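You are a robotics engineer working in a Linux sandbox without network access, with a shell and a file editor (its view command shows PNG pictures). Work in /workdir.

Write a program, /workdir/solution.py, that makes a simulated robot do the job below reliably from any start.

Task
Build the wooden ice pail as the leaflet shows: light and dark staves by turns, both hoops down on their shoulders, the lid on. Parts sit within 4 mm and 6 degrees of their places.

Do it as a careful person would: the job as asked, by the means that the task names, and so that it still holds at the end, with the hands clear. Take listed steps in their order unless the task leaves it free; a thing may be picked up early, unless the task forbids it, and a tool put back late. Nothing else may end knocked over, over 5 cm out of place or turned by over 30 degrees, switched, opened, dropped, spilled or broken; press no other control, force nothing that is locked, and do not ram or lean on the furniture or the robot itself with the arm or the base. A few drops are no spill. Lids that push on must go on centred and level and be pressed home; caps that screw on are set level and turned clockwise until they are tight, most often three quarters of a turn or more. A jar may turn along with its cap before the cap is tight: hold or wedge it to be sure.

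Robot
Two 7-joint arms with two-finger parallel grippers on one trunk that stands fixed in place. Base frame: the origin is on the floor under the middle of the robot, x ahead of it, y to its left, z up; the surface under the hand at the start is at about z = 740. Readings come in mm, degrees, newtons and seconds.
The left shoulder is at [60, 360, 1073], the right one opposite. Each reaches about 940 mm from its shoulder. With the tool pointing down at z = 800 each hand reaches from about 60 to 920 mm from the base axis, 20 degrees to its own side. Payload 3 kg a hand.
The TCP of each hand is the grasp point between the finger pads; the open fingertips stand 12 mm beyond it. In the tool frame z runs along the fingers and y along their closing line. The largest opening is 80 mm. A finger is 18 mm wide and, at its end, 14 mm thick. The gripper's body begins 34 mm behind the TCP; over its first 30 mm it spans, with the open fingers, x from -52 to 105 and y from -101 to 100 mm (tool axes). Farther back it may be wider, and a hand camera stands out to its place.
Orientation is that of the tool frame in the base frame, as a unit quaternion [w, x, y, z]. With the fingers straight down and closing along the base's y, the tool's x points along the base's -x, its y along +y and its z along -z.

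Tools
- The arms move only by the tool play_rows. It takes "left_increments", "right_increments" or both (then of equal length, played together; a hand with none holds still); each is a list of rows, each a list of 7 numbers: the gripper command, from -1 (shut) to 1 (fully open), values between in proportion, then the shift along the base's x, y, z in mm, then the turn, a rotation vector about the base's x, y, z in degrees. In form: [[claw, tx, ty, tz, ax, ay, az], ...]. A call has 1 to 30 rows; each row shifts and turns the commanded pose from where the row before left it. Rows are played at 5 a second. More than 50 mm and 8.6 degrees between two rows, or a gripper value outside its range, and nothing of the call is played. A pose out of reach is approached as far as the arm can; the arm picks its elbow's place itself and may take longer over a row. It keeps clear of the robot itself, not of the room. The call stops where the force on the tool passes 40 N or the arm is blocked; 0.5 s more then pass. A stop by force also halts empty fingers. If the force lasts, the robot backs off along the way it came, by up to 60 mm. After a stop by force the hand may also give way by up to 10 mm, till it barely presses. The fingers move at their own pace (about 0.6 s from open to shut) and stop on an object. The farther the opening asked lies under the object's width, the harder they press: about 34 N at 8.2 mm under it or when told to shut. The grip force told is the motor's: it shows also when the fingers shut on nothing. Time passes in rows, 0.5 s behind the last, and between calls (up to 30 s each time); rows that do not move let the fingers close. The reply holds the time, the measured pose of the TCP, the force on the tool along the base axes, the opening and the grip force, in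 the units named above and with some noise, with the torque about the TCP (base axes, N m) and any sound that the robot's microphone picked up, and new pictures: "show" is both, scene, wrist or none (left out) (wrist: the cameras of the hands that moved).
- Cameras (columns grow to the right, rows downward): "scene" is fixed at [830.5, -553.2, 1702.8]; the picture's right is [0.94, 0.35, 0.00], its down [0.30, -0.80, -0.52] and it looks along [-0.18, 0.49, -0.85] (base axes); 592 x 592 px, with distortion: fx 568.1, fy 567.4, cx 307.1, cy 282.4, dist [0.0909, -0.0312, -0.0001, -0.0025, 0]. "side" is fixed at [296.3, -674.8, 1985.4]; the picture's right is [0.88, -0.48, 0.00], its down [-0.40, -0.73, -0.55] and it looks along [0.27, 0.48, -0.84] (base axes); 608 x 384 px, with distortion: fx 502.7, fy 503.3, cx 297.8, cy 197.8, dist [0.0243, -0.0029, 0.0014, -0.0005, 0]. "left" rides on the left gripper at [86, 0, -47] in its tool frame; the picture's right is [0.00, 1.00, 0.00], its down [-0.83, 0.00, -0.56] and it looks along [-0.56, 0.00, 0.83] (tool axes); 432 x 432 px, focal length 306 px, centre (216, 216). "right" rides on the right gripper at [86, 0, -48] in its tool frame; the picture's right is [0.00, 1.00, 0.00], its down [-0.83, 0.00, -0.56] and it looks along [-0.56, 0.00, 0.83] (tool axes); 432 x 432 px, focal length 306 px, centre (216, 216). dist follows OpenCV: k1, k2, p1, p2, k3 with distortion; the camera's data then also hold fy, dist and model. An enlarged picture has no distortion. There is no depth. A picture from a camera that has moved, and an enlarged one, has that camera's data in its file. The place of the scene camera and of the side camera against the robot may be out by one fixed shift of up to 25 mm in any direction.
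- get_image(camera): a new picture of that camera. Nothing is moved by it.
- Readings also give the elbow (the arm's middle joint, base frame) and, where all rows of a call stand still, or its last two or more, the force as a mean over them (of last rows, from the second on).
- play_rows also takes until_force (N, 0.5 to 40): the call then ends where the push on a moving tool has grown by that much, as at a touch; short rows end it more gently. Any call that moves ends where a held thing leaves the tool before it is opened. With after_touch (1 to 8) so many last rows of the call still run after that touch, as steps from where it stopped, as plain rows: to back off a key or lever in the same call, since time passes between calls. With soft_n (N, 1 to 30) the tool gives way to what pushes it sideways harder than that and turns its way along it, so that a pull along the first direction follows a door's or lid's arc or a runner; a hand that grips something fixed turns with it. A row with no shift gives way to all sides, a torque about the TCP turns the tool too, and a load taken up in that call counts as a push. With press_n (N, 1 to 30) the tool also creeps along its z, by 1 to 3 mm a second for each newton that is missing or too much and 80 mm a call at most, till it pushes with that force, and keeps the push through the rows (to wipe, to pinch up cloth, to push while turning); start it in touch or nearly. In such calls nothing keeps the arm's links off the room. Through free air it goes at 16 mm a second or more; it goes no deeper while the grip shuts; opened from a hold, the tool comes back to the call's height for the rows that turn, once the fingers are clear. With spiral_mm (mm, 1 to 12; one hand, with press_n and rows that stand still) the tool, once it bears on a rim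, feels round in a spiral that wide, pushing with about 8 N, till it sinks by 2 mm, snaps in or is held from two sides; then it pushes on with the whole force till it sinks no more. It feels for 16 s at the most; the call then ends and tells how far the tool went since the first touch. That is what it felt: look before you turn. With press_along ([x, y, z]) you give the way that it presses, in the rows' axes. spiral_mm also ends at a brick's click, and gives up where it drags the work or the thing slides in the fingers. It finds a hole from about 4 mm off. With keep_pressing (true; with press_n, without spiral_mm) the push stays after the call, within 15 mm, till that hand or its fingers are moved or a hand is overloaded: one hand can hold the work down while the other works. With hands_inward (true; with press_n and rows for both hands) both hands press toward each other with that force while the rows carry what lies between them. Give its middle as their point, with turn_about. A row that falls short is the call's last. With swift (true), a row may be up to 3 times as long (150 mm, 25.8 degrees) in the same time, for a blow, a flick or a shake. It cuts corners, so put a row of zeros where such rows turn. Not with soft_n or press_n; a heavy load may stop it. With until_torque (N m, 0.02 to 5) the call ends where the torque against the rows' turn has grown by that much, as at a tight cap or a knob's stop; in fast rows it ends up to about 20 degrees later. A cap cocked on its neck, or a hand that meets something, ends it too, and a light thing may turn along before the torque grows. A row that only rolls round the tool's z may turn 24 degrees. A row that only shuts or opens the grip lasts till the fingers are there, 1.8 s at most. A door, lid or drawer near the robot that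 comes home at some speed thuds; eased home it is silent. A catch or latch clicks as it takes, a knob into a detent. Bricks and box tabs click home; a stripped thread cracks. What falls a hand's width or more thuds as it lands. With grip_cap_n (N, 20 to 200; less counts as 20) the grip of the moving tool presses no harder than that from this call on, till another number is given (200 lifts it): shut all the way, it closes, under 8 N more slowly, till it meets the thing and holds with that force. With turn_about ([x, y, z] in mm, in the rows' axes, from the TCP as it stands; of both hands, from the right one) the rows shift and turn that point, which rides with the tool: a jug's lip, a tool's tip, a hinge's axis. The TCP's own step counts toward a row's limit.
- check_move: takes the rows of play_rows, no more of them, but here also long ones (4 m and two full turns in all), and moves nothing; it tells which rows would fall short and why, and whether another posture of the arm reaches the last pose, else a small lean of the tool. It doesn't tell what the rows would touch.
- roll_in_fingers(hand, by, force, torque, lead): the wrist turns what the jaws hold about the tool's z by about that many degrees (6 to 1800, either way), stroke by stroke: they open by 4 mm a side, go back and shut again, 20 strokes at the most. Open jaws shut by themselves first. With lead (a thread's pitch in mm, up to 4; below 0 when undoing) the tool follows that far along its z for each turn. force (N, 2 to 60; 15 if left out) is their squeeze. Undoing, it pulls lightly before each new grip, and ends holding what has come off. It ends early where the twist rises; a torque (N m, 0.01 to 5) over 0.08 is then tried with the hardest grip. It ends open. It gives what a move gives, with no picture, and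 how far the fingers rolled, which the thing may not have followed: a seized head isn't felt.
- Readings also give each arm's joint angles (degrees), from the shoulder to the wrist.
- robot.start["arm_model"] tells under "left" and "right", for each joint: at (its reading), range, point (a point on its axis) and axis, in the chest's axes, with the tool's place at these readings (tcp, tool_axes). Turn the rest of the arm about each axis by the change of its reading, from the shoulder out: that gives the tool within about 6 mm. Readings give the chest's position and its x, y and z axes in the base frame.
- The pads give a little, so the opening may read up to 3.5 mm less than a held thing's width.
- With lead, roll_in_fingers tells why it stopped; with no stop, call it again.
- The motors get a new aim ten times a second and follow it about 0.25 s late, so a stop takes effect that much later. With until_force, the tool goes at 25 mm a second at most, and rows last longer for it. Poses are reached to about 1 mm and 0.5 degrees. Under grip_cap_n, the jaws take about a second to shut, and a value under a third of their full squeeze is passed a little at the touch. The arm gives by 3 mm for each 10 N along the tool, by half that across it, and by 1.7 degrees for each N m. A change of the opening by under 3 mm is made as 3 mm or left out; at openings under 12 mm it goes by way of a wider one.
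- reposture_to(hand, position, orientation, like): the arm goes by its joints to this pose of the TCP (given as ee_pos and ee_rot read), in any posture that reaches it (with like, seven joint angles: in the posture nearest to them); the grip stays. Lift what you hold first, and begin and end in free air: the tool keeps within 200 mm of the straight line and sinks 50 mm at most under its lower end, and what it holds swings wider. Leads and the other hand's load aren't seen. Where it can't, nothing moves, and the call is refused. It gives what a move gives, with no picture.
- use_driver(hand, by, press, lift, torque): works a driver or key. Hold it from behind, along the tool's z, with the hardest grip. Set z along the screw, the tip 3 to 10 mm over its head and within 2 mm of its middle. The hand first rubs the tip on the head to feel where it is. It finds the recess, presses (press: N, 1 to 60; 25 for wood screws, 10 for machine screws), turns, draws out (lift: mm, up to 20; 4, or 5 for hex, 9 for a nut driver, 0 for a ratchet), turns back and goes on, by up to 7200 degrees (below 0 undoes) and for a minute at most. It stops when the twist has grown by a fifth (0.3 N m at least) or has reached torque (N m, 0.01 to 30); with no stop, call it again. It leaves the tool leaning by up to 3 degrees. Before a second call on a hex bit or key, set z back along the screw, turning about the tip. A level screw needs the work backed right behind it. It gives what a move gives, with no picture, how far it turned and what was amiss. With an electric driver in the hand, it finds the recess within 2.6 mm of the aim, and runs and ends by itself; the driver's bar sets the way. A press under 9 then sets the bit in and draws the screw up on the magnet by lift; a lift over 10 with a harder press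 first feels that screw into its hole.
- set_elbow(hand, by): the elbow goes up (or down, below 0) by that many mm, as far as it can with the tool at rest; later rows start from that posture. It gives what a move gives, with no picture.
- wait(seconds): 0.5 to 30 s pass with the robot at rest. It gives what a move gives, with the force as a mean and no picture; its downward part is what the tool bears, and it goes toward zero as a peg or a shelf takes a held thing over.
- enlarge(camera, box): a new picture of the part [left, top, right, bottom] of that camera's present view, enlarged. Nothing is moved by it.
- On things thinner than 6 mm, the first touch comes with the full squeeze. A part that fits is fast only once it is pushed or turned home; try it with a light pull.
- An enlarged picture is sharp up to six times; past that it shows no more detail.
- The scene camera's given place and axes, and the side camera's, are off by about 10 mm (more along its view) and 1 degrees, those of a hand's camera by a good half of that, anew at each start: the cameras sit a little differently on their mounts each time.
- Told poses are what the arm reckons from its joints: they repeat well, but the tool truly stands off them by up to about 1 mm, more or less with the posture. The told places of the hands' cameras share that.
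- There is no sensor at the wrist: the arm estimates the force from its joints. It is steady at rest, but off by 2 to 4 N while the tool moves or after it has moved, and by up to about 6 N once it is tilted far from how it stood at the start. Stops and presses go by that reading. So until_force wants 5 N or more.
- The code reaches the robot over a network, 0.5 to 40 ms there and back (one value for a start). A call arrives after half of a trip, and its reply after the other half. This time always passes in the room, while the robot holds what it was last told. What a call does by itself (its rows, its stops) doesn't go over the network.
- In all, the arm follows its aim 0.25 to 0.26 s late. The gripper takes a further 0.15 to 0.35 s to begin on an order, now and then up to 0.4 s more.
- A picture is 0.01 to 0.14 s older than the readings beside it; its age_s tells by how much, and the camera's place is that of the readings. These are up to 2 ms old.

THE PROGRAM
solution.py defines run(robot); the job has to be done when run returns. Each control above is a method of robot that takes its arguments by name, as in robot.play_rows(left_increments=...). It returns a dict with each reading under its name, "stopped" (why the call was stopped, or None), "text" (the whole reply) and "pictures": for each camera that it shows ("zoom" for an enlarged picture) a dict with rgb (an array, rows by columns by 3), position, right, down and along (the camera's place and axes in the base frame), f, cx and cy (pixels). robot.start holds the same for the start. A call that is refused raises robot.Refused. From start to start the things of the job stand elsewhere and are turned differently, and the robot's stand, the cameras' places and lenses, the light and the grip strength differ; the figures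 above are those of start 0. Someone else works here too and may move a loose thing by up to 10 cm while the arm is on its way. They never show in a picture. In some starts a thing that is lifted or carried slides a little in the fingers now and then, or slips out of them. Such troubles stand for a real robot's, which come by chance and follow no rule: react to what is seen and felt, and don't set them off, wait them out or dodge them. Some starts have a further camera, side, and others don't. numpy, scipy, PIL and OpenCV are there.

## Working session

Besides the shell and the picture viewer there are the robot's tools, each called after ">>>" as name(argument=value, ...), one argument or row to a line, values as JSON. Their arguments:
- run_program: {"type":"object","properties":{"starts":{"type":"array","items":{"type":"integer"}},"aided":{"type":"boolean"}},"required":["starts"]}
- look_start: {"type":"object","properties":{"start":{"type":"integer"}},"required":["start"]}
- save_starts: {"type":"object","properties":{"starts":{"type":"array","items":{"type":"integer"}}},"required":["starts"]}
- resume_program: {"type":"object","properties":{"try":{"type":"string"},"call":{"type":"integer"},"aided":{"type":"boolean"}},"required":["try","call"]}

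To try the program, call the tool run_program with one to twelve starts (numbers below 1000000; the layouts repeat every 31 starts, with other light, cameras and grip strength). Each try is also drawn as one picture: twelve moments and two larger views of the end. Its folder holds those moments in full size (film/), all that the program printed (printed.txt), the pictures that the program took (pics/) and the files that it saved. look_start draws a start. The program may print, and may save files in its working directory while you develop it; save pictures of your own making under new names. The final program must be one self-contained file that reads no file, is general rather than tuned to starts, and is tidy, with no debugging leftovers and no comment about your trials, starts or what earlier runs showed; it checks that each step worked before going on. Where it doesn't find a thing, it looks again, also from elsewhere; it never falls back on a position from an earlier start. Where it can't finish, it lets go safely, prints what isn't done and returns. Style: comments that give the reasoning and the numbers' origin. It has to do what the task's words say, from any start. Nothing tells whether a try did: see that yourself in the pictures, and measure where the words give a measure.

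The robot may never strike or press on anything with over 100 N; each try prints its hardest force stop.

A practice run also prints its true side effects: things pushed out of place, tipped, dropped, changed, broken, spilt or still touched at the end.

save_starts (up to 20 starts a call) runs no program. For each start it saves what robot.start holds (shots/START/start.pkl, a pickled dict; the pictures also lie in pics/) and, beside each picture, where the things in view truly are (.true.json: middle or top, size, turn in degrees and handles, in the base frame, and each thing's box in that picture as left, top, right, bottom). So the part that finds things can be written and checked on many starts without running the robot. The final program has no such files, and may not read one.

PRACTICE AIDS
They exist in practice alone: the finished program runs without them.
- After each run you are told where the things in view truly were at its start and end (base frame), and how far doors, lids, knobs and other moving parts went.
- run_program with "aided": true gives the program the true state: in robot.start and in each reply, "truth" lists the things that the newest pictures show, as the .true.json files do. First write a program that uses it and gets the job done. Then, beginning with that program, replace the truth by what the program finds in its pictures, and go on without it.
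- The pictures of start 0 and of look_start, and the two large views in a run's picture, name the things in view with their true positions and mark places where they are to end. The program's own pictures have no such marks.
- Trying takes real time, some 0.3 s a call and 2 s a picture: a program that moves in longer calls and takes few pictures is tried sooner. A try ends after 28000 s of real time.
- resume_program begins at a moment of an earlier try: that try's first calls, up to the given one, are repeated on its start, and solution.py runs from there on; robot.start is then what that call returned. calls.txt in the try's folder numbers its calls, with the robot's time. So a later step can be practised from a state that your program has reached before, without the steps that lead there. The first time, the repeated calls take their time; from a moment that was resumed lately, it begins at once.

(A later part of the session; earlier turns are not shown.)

```bash
cd /workdir && cat src/50_parts.py src/60_bench.py
```

```text
# ------------------------------------------------------------------- parts

# What is believed of a pose before a fit (likely errors: shifts, then turns).
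STANDING = (20, 20, 0.7, 0.15, 0.15, 15)        # flat on the board
LOOSE = (20, 20, 5, 3, 3, 15)                   # at rest somewhere, perhaps over the board's edge
ANYHOW = (10, 10, 10, 10, 10, 10)               # dropped
KNOWN = (4, 4, 1, 0.6, 0.6, 3)                  # where it was last seen
PLACED = (2, 2, 2, 1.5, 1.5, 1.5)               # just let go of
SEATED = (0.4, 0.4, 0.3, 0.4, 0.4, 0.6)         # the play that the fits leave
# Support (see there) is about 0.6 to 0.9 for a true fit, and under 0.45 for chance edges.
SURE = 0.5


class Part(Thing):
    def __init__(self, name, kind, T):
        super().__init__(name, SHAPES[kind], Node(T, LOOSE))
        self.kind, self.seat = kind, None       # seat: its place on the foot, once it is there
        self.tried = []                         # the tool poses at which it has been taken
        self.lost = False                       # whether it has to be searched for

    def put(self, T, doubt, parent=None):
        """Gives the part a pose relative to a parent node."""
        self.node.parent = parent
        self.node.believe(doubt, T)


def is_round(kind):
    return kind in ('liner', 'drain plate', 'lid')


def has_fallen(T):
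    return lean(T) > 45


def spun(kind, T, turns):
    """A part's pose, turned by each angle about the vertical through its middle."""
    if is_round(kind) and lean(T) < 5:
        return [T]
    middle = apply(T, SHAPES[kind].middle)
    return [pose(middle) @ turned('z', a) @ pose(-middle) @ T for a in turns]


def standing(kind, point):
    """A part upright on the board, with its middle over a point."""
    return pose((*(point - SHAPES[kind].middle)[:2], BOARD_Z))


def attitudes(kind, point):
    """Poses, about 11 degrees apart and with the middle at a point, in which a dropped part may lie."""
    # A stave's and a hoop's other attitudes are lookalikes of these.
    for tip in np.arange(0, {'stave': 91, 'black hoop': 46, 'brass hoop': 46}.get(kind, 181), 11.25):
        if kind == 'stave':         # unless nearly upright, it lies on a face, not on a bevelled side
            spins = np.arange(0, 360, 15) if tip < 20 else (-25, 0, 25) if tip < 90 else (-25, 0, 25, 180)
        else:
            spins = [0] if is_round(kind) else np.arange(0, 45, 7.5)
        turns = np.linspace(0, 360, 1 + int(35 * np.sin(np.radians(tip))), endpoint=False)
        for turn, spin in itertools.product(turns, spins):
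            yield pose(point, rot('z', turn) @ rot('y', -tip) @ rot('z', spin)) @ pose(-SHAPES[kind].middle)


class Ground:
    """A map of the heights of the table and the things on it."""
    CELL, CORNER, SIZE = 2.0, np.array([200.0, -900.0]), (550, 900)

    def __init__(self, things):
        self.height = np.full(self.SIZE, TABLE_Z, np.float32)
        for thing in things:
            for corners in thing.shape.corners:
                corners = apply(thing.pose(), corners)
                top = np.zeros(self.SIZE, np.float32)
                cv2.fillConvexPoly(top, cv2.convexHull(self.cells(corners)[:, ::-1]), corners[:, 2].max())
                self.height = np.maximum(self.height, top)
        # Places are tried 6 mm apart, so a thing's outline counts as 2 mm smaller where
        # it is in the way, and as 6 mm larger where it holds something up.
        self.firm, self.near = cv2.erode(self.height, np.ones((3, 3))), cv2.dilate(self.height, np.ones((7, 7)))

    def cells(self, points):
        return np.clip(np.rint((points[..., :2] - self.CORNER) / self.CELL), 0, np.array(self.SIZE) - 1).astype(np.int32)

    def under(self, points):
        return self.height[tuple(self.cells(points).T)]

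    def rest(self, shape, T, shifts):
        """Lowers a shape from each shift of T; returns a pose, and the shifts of it at which the shape stays."""
        points, middle = apply(T, shape.sparse), apply(T, shape.middle)
        i, j = self.cells(points + shifts[:, None]).transpose(2, 0, 1)
        rise = (self.firm[i, j] - points[:, 2]).max(1)
        # An attitude that is 5 degrees off leaves up to 9 mm under what really touches.
        touches = points[:, 2] + rise[:, None] < self.near[i, j] + 9
        sides = (points - middle) @ (circle(1, 0, 8) @ rot('z', heading(T[:3, 2])).T).T > -4
        stays = (touches @ sides).all(1)
        if not stays.any():
            return T, []
        lift = np.median(rise[stays])
        return raised(T, lift), (shifts + (rise[:, None] - lift) * UP)[stays]


def lookalikes(kind, T):
    """Poses in which a part has nearly the same outline as at T."""
    if kind.endswith('hoop'):           # only the lugs tell these apart
        return [T @ turned('z', a) for a in (0, 45, 90, 135)]
    middle = SHAPES[kind].middle
    flips = {'stave': 'xyz', 'liner': 'x'}.get(kind, '') if has_fallen(T) else ''
    return [T] + [T @ pose(middle) @ turned(axis, 180) @ pose(-middle) for axis in flips]


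def misfit(kind, A, B):
    """How far two poses of a part lie apart: mm at its middle, and degrees."""
    middle = SHAPES[kind].middle
    D = inv(A) @ B
    return norm(apply(D, middle) - middle), lean(D) if is_round(kind) else norm(to_vector(D)[3:])


def seats(kind, turns):
    """A part's places on the foot, one for each turn about the pail's axis."""
    at = {'stave': (STAVE_APOTHEM, 0, GROOVE_FLOOR),
          'black hoop': (0, 0, GROOVE_FLOOR + LOWER_SHOULDER),
          'brass hoop': (0, 0, GROOVE_FLOOR + UPPER_SHOULDER - 1),      # it sinks 1 mm past the shoulder's edge
          'liner': (0, 0, FOOT_TOP), 'drain plate': (0, 0, FOOT_TOP + LINER_FLOOR),
          'lid': (0, 0, FOOT_TOP + LINER_HEIGHT - LID_PLUG)}[kind]
    return [turned('z', turn) @ pose(at) for turn in turns]


def joined(parts):
    """One shape out of several parts, in the first one's frame."""
    s = Shape()
    for part in parts:
        T, shape = inv(parts[0].pose()) @ part.pose(), part.shape
        s.points += list(apply(T, shape.points))
        s.tangents += list(shape.tangents @ T[:3, :3].T)
        s.lengths += list(shape.lengths)
        s.cloud += list(apply(T, shape.cloud))
        s.solids += [planes @ inv(T) for planes in shape.solids]
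    return s.finish()


# ------------------------------------------------------------------- grips

# T: the tool's pose in the part's frame; dislike: a cost that ranks the grips; width: of the
# part between the pads; coming and leaving: the openings to come down with and to let go with.
Grip = namedtuple('Grip', 'T dislike width coming leaving')


def fingertip(tilt):
    """How far the corners of a tilted pad's end lie below and ahead of the TCP."""
    c, s = np.cos(np.radians(tilt)), np.sin(np.radians(abs(tilt)))
    return 12 * c + 9 * s, 9 * c + 12 * s


def grips(kind, fallen=False):
    """The ways to take a part.  A tilt about the closing line keeps the pads flat, and gains reach or room."""
    if kind == 'stave':
        # By the faces of the thin top step, 2 mm clear of the shoulder.
        for yaw, tilt in grid((90, -90), span(30, 7.5)):
            at = (4.05, 0, UPPER_SHOULDER + 2 + fingertip(tilt)[0])
            yield Grip(pose(at, tool_axes(yaw, tilt)), 0.25 * abs(tilt), 8.1, 30, 17)
    elif kind.endswith('hoop'):
        # By a lug, camera outside.  A tilt keeps the palm off the staves, but puts less pad on the lug.
        for yaw, tilt in grid((0, 180), (0, 7, 12, 17, 23, 30)):
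            below, ahead = fingertip(tilt)
            at = -(SHAPES[kind].outer + 1.2 + ahead) * direction(yaw) + (below + 1.0) * UP
            yield Grip(pose(at, tool_axes(yaw, tilt)), 1.0 * tilt, 16, 32, 26)
    elif kind == 'liner':
        # By the top 12 mm of its wall: seated, the rim is only 14 mm higher than the staves.
        tilts = (-45, -35, 35, 45) if fallen else span(24, 12)
        for side, flip, tilt in grid(np.arange(0, 360, 30), (90, -90), tilts):
            at = 48.5 * direction(side) + (LINER_HEIGHT - 12 + fingertip(tilt)[0]) * UP
            yield Grip(pose(at, tool_axes(side + flip, tilt)), 0.6 * abs(tilt), 4, 26, 14)
    else:
        # By the knob.
        for yaw, tilt in grid(np.arange(0, 360, 20), (0, 10, 20, -10, -20, -30, -40)):
            height, width = (81.0, 16) if kind == 'drain plate' else (max(37.0, 20.5 + fingertip(tilt)[0]), 26)
            yield Grip(pose(height * UP, tool_axes(yaw, tilt)), 0.4 * abs(tilt), width, width + 24, width + 12)


def width_grips(swings):
    """The ways to take a stave across its width, with the tool swung off its axis by some angles.
    The middles of the pads come to lie on the outer edges of its bevels."""
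    for (z, thick), swing, yaw in itertools.product(
            ((10, 13.05), (22, 13.05), (34, 13.05), (55, 10.55), (66, 10.55), (77, 10.55), (99, 8.1)), swings, (0, 180)):
        T = pose((thick, 0, z), tool_axes(yaw, swing)) @ pose((0, 0, -2.5))
        width = 2 * (21.18 + thick * TAN_22)
        yield Grip(T, 0.0, width, width + 20, width + 14)


def swing_of(grip):
    """How far off the vertical the tool is when the part that it holds is upright."""
    return 180 - lean(grip.T)


def hand_boxes(opening):
    return np.vstack([finger_boxes(opening), BODY_BOXES])


def second_grip(first):
    """The grip with which the other hand can take a stave over and stand it up; None if there is no room."""
    hand, stave = apply(first.T, hand_shape(hand_boxes(first.leaving)).cloud), SHAPES['stave'].cloud
    for grip in sorted(width_grips(span(45, 15)), key=lambda grip: swing_of(grip) - 0.5 * grip.T[2, 3]):
        # Its camera has to be on the side away from the first hand.
        if grip.T[2, 3] > 50 and grip.T[:3, 0] @ first.T[:3, 2] > 0.1:
            poses = [inv(grip.T @ pose((0, 0, -back))) for back in (0, 20, 40, 70)]
            if (min(box_gap(hand_boxes(grip.coming), apply(T, hand)) for T in poses) > 8
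                    and box_gap(BODY_BOXES, apply(poses[0], stave)) > 4):
                return grip._replace(dislike=0.3 * swing_of(grip) + 0.1 * (99 - grip.T[2, 3]))
    return None


def hang(part, axes, grip):
    """How far below the TCP a part may reach, should it slide by 8 mm and 10 degrees in the fingers."""
    points = apply(inv(grip), part.shape.cloud)
    return 8 - min((points @ (axes @ rot('y', turn))[2]).min() for turn in (-10, 0, 10))


def box_gap(boxes, points):
    """The least distance between boxes and points."""
    if not len(points):
        return np.inf
    outside = np.maximum(boxes[:, None, 0] - points, points - boxes[:, None, 1])
    return norm(np.maximum(outside, 0), axis=2).min()


# ------------------------------------------------------ seeing the work place

PARKED_JOINTS = (-22, -30, 21, 150, 43, 45, -70)       # elbow up and in, the same for both arms
HEADROOM = 14.0
TABLE_HALF = (255, 520)     # the board and 100 mm round it


class Bench:
    """Both arms, and what is known of the things in front of them."""

    def __init__(self, robot):
        self.arms = [Arm(robot, 'left'), Arm(robot, 'right')]
        self.board, self.foot, self.parts = None, None, []

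    def other(self, arm):
        return self.arms[arm is self.arms[0]]

    def things(self):
        return [t for t in [self.board, self.foot] + self.parts if t]

    def pail(self):
        return [self.foot] + [p for p in self.parts if p.seat is not None]

    def cloud(self, things):
        return np.vstack([apply(t.pose(), t.shape.cloud) for t in things] + [np.zeros((0, 3))])

    # ---- moving about

    def safe_height(self, arm, T):
        """The TCP's height at which the hand and its load pass over everything."""
        held = [p for p in self.parts if any(a.held is p for a in self.arms)]
        # Before the survey, nothing is taller than a stave.
        top = max(BOARD_Z + STAVE_HEIGHT, *self.cloud([t for t in self.things() if t not in held])[:, 2], 0)
        lowest = (corners_of(hand_boxes(80)) @ T[2, :3]).min()
        if arm.held:
            lowest = min(lowest, -hang(arm.held, T[:3, :3], inv(arm.held.node.T)))
        return top + HEADROOM - lowest

    def clear_above(self, arm, extra=0.0):
        """The hand's pose, raised clear of everything and by extra more."""
        return raised(arm.aim, max(0.0, self.safe_height(arm, arm.aim) + extra - arm.aim[2, 3]))

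    def swing(self, arm, T):
        """Takes a hand to a pose by the joints, and into the arm's natural posture: left to
        itself, the elbow wanders outwards as the wrist turns."""
        high = self.clear_above(arm, 50)        # a move by the joints may sink 50 mm on its way
        over = raised(T, max(0.0, self.safe_height(arm, T) + 50 - T[2, 3]))
        arm.move(self.clear_above(arm), arm.within_reach(high))
        if not arm.reposture(arm.within_reach(over), PARKED_JOINTS):
            arm.move(*arm.route(arm.aim, arm.within_reach(over), high[2, 3]))
        if norm(T[:3, 3] - arm.aim[:3, 3]) > 2:
            arm.move(raised(over, -min(50.0, over[2, 3] - T[2, 3])), T)

    def travel(self, arm, T):
        """Takes a hand to a pose over the tops of all things."""
        self.make_way(arm)
        if norm(T[:2, 3] - arm.aim[:2, 3]) < 6 and norm(to_vector(inv(T) @ arm.aim)[3:]) < 3:
            arm.move(T)
        elif min(lean(T), lean(arm.aim)) < 147:     # it is with the tool far off the vertical that the elbow strays
            self.swing(arm, T)
        else:
            arm.move(*arm.route(arm.aim, T, max(self.safe_height(arm, arm.aim), self.safe_height(arm, T))))

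    def park(self, arm):
        """Draws a hand back out of the other one's way, with its camera on the pail."""
        middle = self.foot.pose()[1, 3] if self.foot else 0.0
        T = pose((500, np.clip(middle, -90, 90) - 330 * arm.side, 1090), tool_axes(40 * arm.side, 28))
        if norm(T[:3, 3] - arm.aim[:3, 3]) > 45 or norm(to_vector(inv(T) @ arm.aim)[3:]) > 5:
            self.swing(arm, T)
        if not arm.held:
            arm.jaws(80)        # wide open, the fingers are out of the picture's middle

    def make_way(self, arm):
        self.park(self.other(arm))

    def view_from(self, arm, point, distance, yaw, tilt, points=None, margin=10.0):
        """A picture of a point; yaw counts from the arm's own heading."""
        T = arm.camera_pose(point, distance, heading(point - arm.shoulder) + yaw, tilt)
        self.travel(arm, arm.within_reach(raised(T, max(0.0, self.safe_height(arm, T) - T[2, 3]))))
        arm.settle()
        return arm.picture(points, margin)

    def overview(self, aside=0.0):
        """Two pictures from each hand, which together show the board and the table round it."""
        views = []
        for arm in self.arms:
            for x, y, z, tilt in ((560, 230, 1080, 0), (724, 250, 1056, -20)):
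                self.travel(arm, arm.within_reach(pose((x, (aside - y) * arm.side, z), tool_axes(0, tilt))))
                arm.settle()
                views.append(arm.picture())
        return views

    # ---- finding things

    def try_poses(self, views, thing, poses, doubt):
        """Fits a thing from each pose, and leaves it at the fit that the pictures support best."""
        others = [t for t in self.things() if t is not thing]
        best = (0.0, thing.pose())
        for T in poses:
            thing.put(T, doubt)
            best = max(best, (support(fit([(v, thing) for v in views], [thing.node], others)), thing.pose()),
                       key=lambda entry: entry[0])
        thing.put(best[1], doubt)
        return best[0]

    def calibrate(self):
        """Finds how the cameras really sit on the hands, from views of the foot from all round.
        The board's height is known, and that fixes what turning the hand can't."""
        foot, views, matches = self.foot, [], []
        for arm in self.arms:
            for distance, yaw, tilt in ((270, -65, 10), (330, 0, 0), (290, 0, 22), (270, 65, 10)):
                views.append(self.view_from(arm, foot.middle(), distance, yaw, tilt, self.cloud([foot]), 25))
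        for view in views:
            # Each picture is first fitted by itself, since its camera may be 10 mm off.
            T = search([view], foot.shape, [foot.pose() @ turned('z', a) for a in span(8, 4)], (27, 27), 3)[0]
            alone = Thing('foot', foot.shape, Node(T, (10, 10, 10, 1, 1, 5)))
            found = fit([(view, alone)], [alone.node])
            if support(found) > SURE:
                found[0].thing = foot
                matches += found
        views = [m.view for m in matches]
        if any(sum(v.mount is arm.mount for v in views) < 3 for arm in self.arms):
            return False
        foot.node.believe(STANDING)
        nodes = [foot.node] + [arm.mount for arm in self.arms] + [v.tool for v in views]
        adjust(matches, nodes, 100, 5)
        fit([(v, foot) for v in views], nodes, schedule=NARROW)
        # Had the foot been moved between the pictures, the fit would have to shift the hands.
        if max(norm(v.tool.T[:3, 3] - v.told[:3, 3]) for v in views) < 3:
            return True
        for arm in self.arms:
            arm.mount.T = arm.mount.prior.copy()
        return False

    def find_foot(self, views):
        foot = Part('foot', 'foot', np.eye(4))
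        poses = [pose((760, 0, BOARD_Z), rot('z', a)) for a in np.arange(0, 45, 7.5)]
        scores = []
        for T in search(views, foot.shape, poses, (190, 255), 8, count=4):
            # The cameras aren't calibrated yet, so each picture gets a fit of its own.
            each = [Thing('foot', foot.shape, Node(T, (10, 10, 10, 1, 1, 5))) for _ in views]
            scores.append((support(fit(list(zip(views, each)), [t.node for t in each])), T))
        score, T = max(scores, key=lambda entry: entry[0])
        # The foot looks the same every 45 degrees; slot 0 is the one nearest to 15 degrees left of ahead.
        foot.put(pose(T[:3, 3], rot('z', 15 + wrap(heading(T[:3, 0]) - 15, 45))), STANDING)
        return foot if score > SURE else None

    def find_board(self, views):
        board = Part('board', 'board', np.eye(4))
        poses = [pose((760, 0, BOARD_Z), rot('z', a)) for a in span(7, 1)]
        poses = search(views, board.shape, poses, (128, 190), 6, count=3)
        return board if self.try_poses(views, board, poses, STANDING) > SURE - 0.1 else None

    def find(self, part, views, centre, half):
        """Searches an area of the table for a part that stands upright; True if it is surely found."""
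        kind, others = part.kind, [t for t in self.things() if t is not part]
        poses = spun(kind, standing(kind, centre), np.arange(0, 360, 12) if kind == 'stave' else np.arange(0, 45, 7.5))
        poses = search(views, part.shape, poses, half, 6, count=12)
        # No part stands where another one does.
        poses = [T for T in poses if all(norm((apply(T, part.shape.middle) - t.middle())[:2]) > 25
                                         for t in others if t is not self.board)][:4]
        return self.try_poses(views, part, [U for T in poses for U in lookalikes(kind, T)], LOOSE) > SURE

    def name_staves(self, staves, views):
        """Deals the names of some staves out among them by how bright they look."""
        def shade(stave):
            # Each picture is exposed by itself, so a stave is compared with the board in the same one.
            pairs = [(v.colour(stave, self.things()), v.colour(self.board, self.things())) for v in views]
            return np.mean([a[1] / b[1] for a, b in pairs if a is not None and b is not None] or 1.0)

        for stave, name in zip(sorted(staves, key=shade), sorted(stave.name for stave in staves)):
            stave.name = name

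    def find_staves(self, views):
        """The staves start in the board's holders."""
        staves = [Part(name, 'stave', self.board.pose() @ pose(holder + (6.5, 0, 0), rot('z', 180)))
                  for name, holder in zip(4 * ['light stave', 'dark stave'], HOLDERS)]
        self.parts += staves
        for stave in staves:
            if self.try_poses(views, stave, [stave.pose()], STANDING) < SURE:
                if not self.find(stave, views, stave.middle(), (130, 130)):
                    return False
        self.name_staves(staves, views)
        return True

    def find_rest(self, views):
        for kind in ('liner', 'lid', 'drain plate', 'brass hoop', 'black hoop'):
            part = Part(kind, kind, np.eye(4))
            if not self.find(part, views, self.board.middle(), TABLE_HALF):
                return False
            self.parts.append(part)
        return True

    def survey(self):
        """Finds everything, looking again from other places if something is missed."""
        calibrated = False
        for aside in (0, 70, -50, 120):
            self.board, self.parts = None, []
            views = self.overview(aside)
            self.foot = self.find_foot(views)
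            calibrated = calibrated or (self.foot and self.calibrate())
            if self.foot and calibrated:
                self.board = self.find_board(views)
                if self.board and self.find_staves(views) and self.find_rest(views):
                    return
        raise Setback('the parts were not all found')

    def poses_on_pail(self, part, views):
        """The likeliest poses for a part that has dropped onto the pail, into its place or askew above it."""
        turns = [0] if is_round(part.kind) else np.arange(0, 360 if part.kind == 'stave' else 180, 45)
        poses = [self.foot.pose() @ seat @ from_vector((0, 0, 0, *tilt, 0))
                 for seat in seats(part.kind, turns) for tilt in grid(span(10, 10), span(10, 10))]
        return scan(views, part.shape, poses, grid(span(9, 3), span(9, 3), np.arange(0, 110, 3)), 3,
                    [t for t in self.things() if t is not part], 3)

    def find_again(self, part, views):
        """Looks for a part that may lie anyhow and on anything: near where it was, then all over the table."""
        others, before = [t for t in self.things() if t is not part], part.pose()
        for view in views:
            view.overlook(others)
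        poses = self.poses_on_pail(part, views)
        for centre, half in ((part.middle(), (130, 130)), (self.board.middle(), TABLE_HALF)):
            poses += search(views, part.shape, list(attitudes(part.kind, centre)), half, 6, (), 8, Ground(others))
            score = self.try_poses(views, part, [U for T in poses for U in lookalikes(part.kind, T)], ANYHOW)
            poses = [part.pose()]
            if score > SURE + 0.08:
                break
        for view in views:
            view.overlook([])
        part.lost = score < SURE
        part.put(before if part.lost else part.pose(), LOOSE)

    def unseat_missing(self, views):
        """Takes parts off the list of the seated that should show well on the pail but don't; returns them."""
        matches = pair_up(list(itertools.product(views, self.pail()[1:])), self.things(), 2, 1)
        missing = [p for p in self.pail()[1:] if support(matches, p) < 0.25
                   and sum(m.share.sum() for m in matches if m.thing is p) > 25]
        for part in missing:
            part.seat, part.lost = None, True
            part.put(part.pose(), LOOSE)
        return missing

    def look_round(self):
        """Looks over the whole table again, and finds whatever is no longer where it was."""
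        for aside in (0, 70, -50, 120):
            views = self.overview(aside)
            for arm in self.arms:
                self.park(arm)
                arm.settle()
                views.append(arm.picture())
            missing = [self.foot]
            if self.see_pail(views, 130):
                self.unseat_missing(views)
                moved = [p for p in self.parts if p.seat is None and (p.lost or self.refit(views, p, [], LOOSE) < SURE)]
                for part in moved:
                    self.find_again(part, views)
                self.name_staves([p for p in moved if p.kind == 'stave' and not p.lost], views)
                missing = [p for p in moved if p.lost]
            if not missing:
                return
        raise Setback(f'the {missing[0].name} is not found')

    # ---- looking closely

    def refit(self, views, part, rivals, doubt, margin=0.06):
        """Fits a part from where it is believed to be and from rival poses (base frame).  A rival
        has to be better by a margin.  Returns the support of the fit that is kept."""
        node, others = part.node, [t for t in self.things() if t is not part]
        back = inv(node.parent.world()) if node.parent else np.eye(4)
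        believed, fits = node.T.copy(), []
        for k, T in enumerate([believed] + [back @ T for T in rivals]):
            if all(max(misfit(part.kind, T, U)) > 1.5 for _, _, U in fits):
                node.believe(doubt, T)
                score = support(fit([(v, part) for v in views], [node], others))
                fits.append((score - margin * (k > 0), score, node.T.copy()))
        _, score, T = max(fits, key=lambda entry: entry[0])
        if is_round(part.kind):         # its turn about its axis can't be seen, and is kept
            T = T @ turned('z', heading((inv(T) @ believed)[:3, 0]))
        node.believe(doubt, T if score > SURE else believed)
        return score

    def look_at(self, arm, part, views):
        """Adds a picture to the views of a part at rest, and measures it; False if it isn't there."""
        arm.settle()
        views.append(arm.picture(self.cloud([part]), 18))
        others = [t for t in self.things() if t is not part]
        rivals = search(views, part.shape, spun(part.kind, part.pose(), span(12, 3)), (16, 16), 2, others)
        if has_fallen(part.pose()):
            rivals += lookalikes(part.kind, rivals[0])
        if self.refit(views, part, rivals, LOOSE if lean(part.pose()) > 3 else KNOWN) < SURE:
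            return False
        return support(pair_up([(views[-1], part)], others, 2, 1)) > SURE - 0.08

    def see_held(self, arm, views):
        """Measures how the held part sits in the fingers; False if it can't be made out."""
        part = arm.held
        part.node.T = from_vector(to_vector(part.node.T @ arm.grip.T) * (1, 0, 1, 0, 1, 0)) @ inv(arm.grip.T)
        shifts = grid(span(9, 1.5), [0], span(12, 1.5)) @ arm.at[:3, :3].T
        poses = [arm.at @ turned('y', turn) @ part.node.T for turn in span(30, 1.5)]
        rivals = scan(views, part.shape, poses, shifts, 1.5, [t for t in self.things() if t is not part], 2)
        return self.refit(views, part, rivals, PADS) > SURE

    def see_pail(self, views, reach=20.0):
        """Measures where the pail stands, up to reach from where it did; False if it can't be made out."""
        pail, node = self.pail(), self.foot.node
        believed = node.T.copy()

        def fit_from(T):
            node.believe(STANDING, pose((*T[:2, 3], BOARD_Z), rot('z', heading(T[:3, 0]))))
            for part in pail[1:]:
                part.put(part.seat, SEATED, node)
            score = support(fit(list(itertools.product(views, pail)), [p.node for p in pail], self.things()))
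            return score, [p.node.T.copy() for p in pail]

        best = fit_from(believed)
        step, turn, count = (2, 12, 1) if reach <= 20 else (5, 21, 3)
        for T in search(views, joined(pail), [believed @ turned('z', a) for a in span(turn, 3)], (reach, reach), step,
                        [t for t in self.things() if t not in pail], count):
            if max(misfit('foot', T, best[1][0])) > 3:
                rival = fit_from(T)
                best = rival if rival[0] > best[0] + 0.04 else best
        for part, T in zip(pail, best[1]):
            part.node.T = T
        if best[0] < SURE - 0.08:
            node.T = believed
        return best[0] >= SURE - 0.08

    def from_other(self, arm, points):
        """A picture from the parked hand while arm works."""
        view = self.other(arm).picture(points, 10)
        view.hands.append(Thing('hand', hand_shape(hand_boxes(arm.width())), arm.node))
        return view

    def watch(self, arm, points):
        """As from_other, but the two arms' reckonings differ by a millimetre or two, so the
        pail is used to line the picture up; None if that fails."""
        view = self.from_other(arm, points)
        pail, camera = self.pail(), view.camera()
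        shifts = grid(span(6, 1), span(6, 1), [0]) @ camera[:3, :3].T
        T = scan([view], joined(pail), [self.foot.pose()], shifts, 1.0, [t for t in self.things() if t not in pail])[0]
        view.tool.believe((1.5, 1.5, 1.5, 0.15, 0.15, 0.15), self.foot.pose() @ inv(T) @ view.told)
        matches = fit([(view, p) for p in pail], [view.tool], self.things(), NARROW)
        return view if support(matches) > SURE - 0.08 else None
```

```bash
cd /workdir && cat src/65_plan.py
```

```text
# --------------------------------------------------- choosing how to do it

# place: the part's pose to be, in the foot's frame; blockers: loose parts in the hand's way.
Plan = namedtuple('Plan', 'cost part arm grip place blockers')
# Costs are in about the worth of one degree of tilt at a hoop's lug.
BLOCKER_COST = 45.0


class Planner(Bench):
    drawn = False               # whether the pail has been drawn to a better place

    def free_seats(self, part):
        """The places that the leaflet leaves for a part."""
        taken = defaultdict(list)
        for p in self.pail()[1:]:
            taken[p.name].append(heading(p.seat[:3, 0]))
        if part.kind == 'stave':
            turns = 90 * np.arange(4) + (45 if part.name == 'dark stave' else 0)
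            turns = [t for t in turns if all(abs(wrap(t - u)) > 1 for u in taken[part.name])]
        elif part.kind.endswith('hoop'):        # lugs over light staves, and over each other
            others = taken['black hoop'] + taken['brass hoop']
            turns = others[0] + np.array([0, 180]) if others else (0, 90, 180, 270)
        else:
            turns = np.arange(0, 360, 30)
        return seats(part.kind, turns)

    def free_spots(self, part, keep_clear):
        """Places where a part can stand on the board, away from other things and from some points."""
        radius = norm(part.shape.cloud[:, :2] - part.shape.middle[:2], axis=1).max()

        def room_at(points, things):
            taken = np.vstack([self.cloud([t for t in things if t is not part]), keep_clear])
            return KDTree(taken[:, :2]).query(points[:, :2])[0] - radius

        points = apply(self.board.pose(), grid(*[span(half - radius - 5, 10) for half in BOARD_HALF], [0]))
        room = room_at(points, self.things())
        if is_round(part.kind):         # these also stand well on the two rails of an empty holder
            tops = apply(self.board.pose(), HOLDERS + RAIL_HEIGHT * UP)
            points, room = np.vstack([points, tops]), np.r_[room, np.minimum(room_at(tops, self.things()[1:]), 20)]
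        # More than 45 mm of room is of no use; then the shorter way counts.
        worth = np.minimum(room, 45) - 0.05 * norm(points - part.middle(), axis=1)
        spots = []
        for k in np.argsort(-worth):
            if room[k] > 8 and len(spots) < 12 and all(norm(points[k] - p) > 45 for p in spots):
                spots.append(points[k])
        turns = np.arange(0, 360, 60 if is_round(part.kind) else 30)
        return [inv(self.foot.pose()) @ pose(p, rot('z', a)) @ pose(part.shape.middle * (-1, -1, 0))
                for p in spots for a in turns]

    def gaps(self, T, opening, part, part_pose):
        """The hand's clearance from each thing on its way down to T, where it grips the part."""
        hand = hand_boxes(opening)
        gaps = {part: box_gap(BODY_BOXES, apply(inv(T) @ part_pose, part.shape.cloud))}
        for thing in self.things():
            if thing is not part:
                points = self.cloud([thing])
                points = points[norm(points[:, :2] - T[:2, 3], axis=1) < 170 + 1.5 * (180 - lean(T))]
                gaps[thing] = min(box_gap(hand, apply(inv(backed(T, rise)), points)) for rise in (0, 12, 28, 50, 80))
        body = apply(inv(self.board.pose()) @ T, corners_of(BODY_BOXES))
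        # The leaflet leans back at about 45 degrees from 200 mm behind the board's middle,
        # and the table ends at a wall some 160 mm to the left of the board.
        gaps[self.board] = min(gaps[self.board], body[:, 2].min(), 0.7 * (body[:, 2] - body[:, 0] + 200).min(),
                               BOARD_HALF[1] + 150 - body[:, 1].max())
        return gaps

    def strain(self, arm, T, height):
        """How near its limits the arm is at T and straight above it; infinite if beyond them."""
        stretch = max(arm.stretch(T), arm.stretch(raised(T, height - T[2, 3])))
        room = arm.roll_room(T) if stretch < STRETCH_LIMIT + 6 else -1
        return np.inf if room < 0 else 0.6 * max(0.0, stretch - 680) + 0.5 * max(0.0, 40 - room)

    def rescue_grips(self, stave):
        """The ways to take a toppled stave such that this hand or, after it, the other one can stand it up."""
        rest, ground = stave.pose(), Ground([self.board] + self.pail())
        for grip in width_grips(span(135, 15)):
            T = rest @ grip.T
            tips = apply(T, grid((-9, 9), (-51, -38, -25, 25, 38, 51), [12]))
            rise = max(0.0, (ground.under(tips) - tips[:, 2]).max() + 1.2)
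            # Pads that end up to 4 mm above the edges still hold it by its bevels.
            if lean(T) > 130 and tips[:, 2].min() + rise < apply(T, (0, 0, 2.5))[2] + 4:
                grip = grip._replace(T=inv(rest) @ raised(T, rise))
                last = grip._replace(dislike=0.3 * swing_of(grip)) if swing_of(grip) < 46 else second_grip(grip)
                if last and box_gap(BODY_BOXES, apply(inv(grip.T), stave.shape.cloud)) > 4:
                    yield grip._replace(dislike=last.dislike + 0.5 * (180 - lean(T)) + 0.5 * rise)

    def holds(self, part):
        """The arms and grips that a part can be held with."""
        for arm in self.arms:
            if arm.held is part:
                return [(arm, arm.grip._replace(T=inv(part.node.T)))]
        fallen = has_fallen(part.pose())
        ways = self.rescue_grips(part) if fallen and part.kind == 'stave' else grips(part.kind, fallen)
        return itertools.product(self.arms, ways)

    def options(self, part, places):
        """All ways within reach to bring a part to one of the places, with their costs, the cheapest first."""
        rest, foot = part.pose(), self.foot.pose()
        top = self.cloud([t for t in self.things() if t is not part])[:, 2].max() + HEADROOM
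        options = []
        for arm, grip in self.holds(part):
            pick, height = rest @ grip.T, top + hang(part, grip.T[:3, :3], grip.T)
            cost = grip.dislike + (self.strain(arm, pick, height) if lean(pick) > 100 else np.inf)
            cost += 0.1 * max(0.0, arm.side * (rest[1, 3] - foot[1, 3]))        # into the other arm's half
            # What has failed twice is tried another way, if there is one.
            cost += 10 * sum(norm(to_vector(inv(pick) @ T)) < 10 for T in part.tried[1:])
            for place in places if cost < np.inf else []:
                put = foot @ place @ grip.T
                extra = self.strain(arm, put, height)
                if extra < np.inf:
                    extra += 0.02 * abs(arm.angles(put)[0] - arm.angles(pick)[0])
                    if part.kind == 'black hoop':       # the leaflet has the lugs left and right
                        extra += 15 * abs(place[0, 0])
                    options.append((cost + extra, arm, grip, place, height))
        return sorted(options, key=lambda option: option[0])

    def plan(self, part, places, blocker_cost=np.inf):
        """The way that leaves the most reach and room, or None."""
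        rest, foot = part.pose(), self.foot.pose()
        loose = [p for p in self.parts if p.seat is None and p is not part]

        def judge(*clearances):
            gaps = {t: min(c[t] for c in clearances) for t in clearances[0]}
            blockers = [p for p in loose if gaps[p] < 3]
            least = min(gap for t, gap in gaps.items() if t not in blockers)
            return (np.inf if least < 1 else 2.0 * max(0.0, 6 - least)) + sum(blocker_cost for _ in blockers), blockers

        best, at_pick = Plan(np.inf, part, None, None, None, []), {}
        for cost, arm, grip, place, height in self.options(part, places):
            if cost >= best.cost:
                break
            pick, put = rest @ grip.T, foot @ place @ grip.T
            if id(grip) not in at_pick:
                at_pick[id(grip)] = self.gaps(pick, grip.coming, part, rest)
            if cost + judge(at_pick[id(grip)])[0] < best.cost:
                extra, blockers = judge(at_pick[id(grip)], self.gaps(put, grip.leaving, part, foot @ place))
                if cost + extra < best.cost:
                    self.make_way(arm)
                    if arm.can_follow(arm.route(arm.aim, pick, height) + arm.route(pick, put, height)):
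                        best = Plan(cost + extra, part, arm, grip, place, blockers)
        return best if best.arm else None

    def hand_room(self, plan, height):
        """Points of the space, up to a height over the board, that the hand needs for a plan."""
        hand = hand_shape(hand_boxes(plan.grip.coming)).cloud
        points = np.vstack([apply(T @ plan.grip.T, hand) for T in (plan.part.pose(), self.foot.pose() @ plan.place)])
        return points[points[:, 2] < BOARD_Z + height]

    def handle_seat(self):
        """The place of the light stave nearest to the robot, by which the pail is drawn."""
        return min(seats('stave', 90 * np.arange(4)), key=lambda seat: (self.foot.pose() @ seat)[0, 3])

    def work_place(self):
        """How the pail should be slid for all free slots to be in reach: (its poses on the way, points
        of the lane, parts that stand in the lane); None if it stands well enough as it is."""
        foot, needs = self.foot.pose(), []
        for stave in {p.name: p for p in self.parts if p.kind == 'stave' and p.seat is None}.values():
            arm = self.arms[stave.name == 'dark stave']         # each kind stands on its own side
            tools = np.array([[seat @ grip.T for grip in grips('stave') if grip.dislike < 6]
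                              for seat in self.free_seats(stave)])
            needs.append((arm, np.array([tools, raised(tools, STAVE_HEIGHT + 20)])))

        def stretch(T):
            return max(arm.stretch(T @ tools).max(0).min(1).max() for arm, tools in needs)

        if stretch(foot) < (STRETCH_LIMIT if self.drawn else 700):
            return None
        # The foot drags with 3 to 4 N.  Pulled along its face, the stave would swivel in the fingers,
        # so the foot is turned till the stave faces the way to go, drawn, and turned again.
        options, outwards = [], self.handle_seat()[:3, 0]
        for first, length, total in grid(span(60, 5), np.arange(0, 201, 8), span(30, 5)):
            A = foot @ turned('z', first)
            B = A @ pose(length * outwards)
            C = B @ turned('z', total - first)
            options.append((max(stretch(C), 682.0) + 0.04 * length + 0.06 * (abs(first) + abs(total - first)), [A, B, C]))
        trees = {t: KDTree(self.cloud([t])[:, :2]) for t in self.things() if t not in self.pail()}
        best = (stretch(foot) - 6, None)        # a smaller gain isn't worth the handling
        for cost, way in sorted(options, key=lambda option: option[0]):
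            if cost >= best[0]:
                break
            line = np.linspace(foot[:3, 3], way[-1][:3, 3], 12)
            # The foot's corners reach out 75 mm, and a finger on a stave 87 mm.
            blockers = [t for t, tree in trees.items()
                        if tree.query(line[:, :2])[0].min() < (80 if t is self.board else 92)]
            cost += sum(np.inf if t.kind in ('board', 'stave') else 12.0 for t in blockers)
            if cost < best[0]:
                best = (cost, (way, np.vstack([p + circle(92, 0) for p in line]), blockers))
        return best[1]
```

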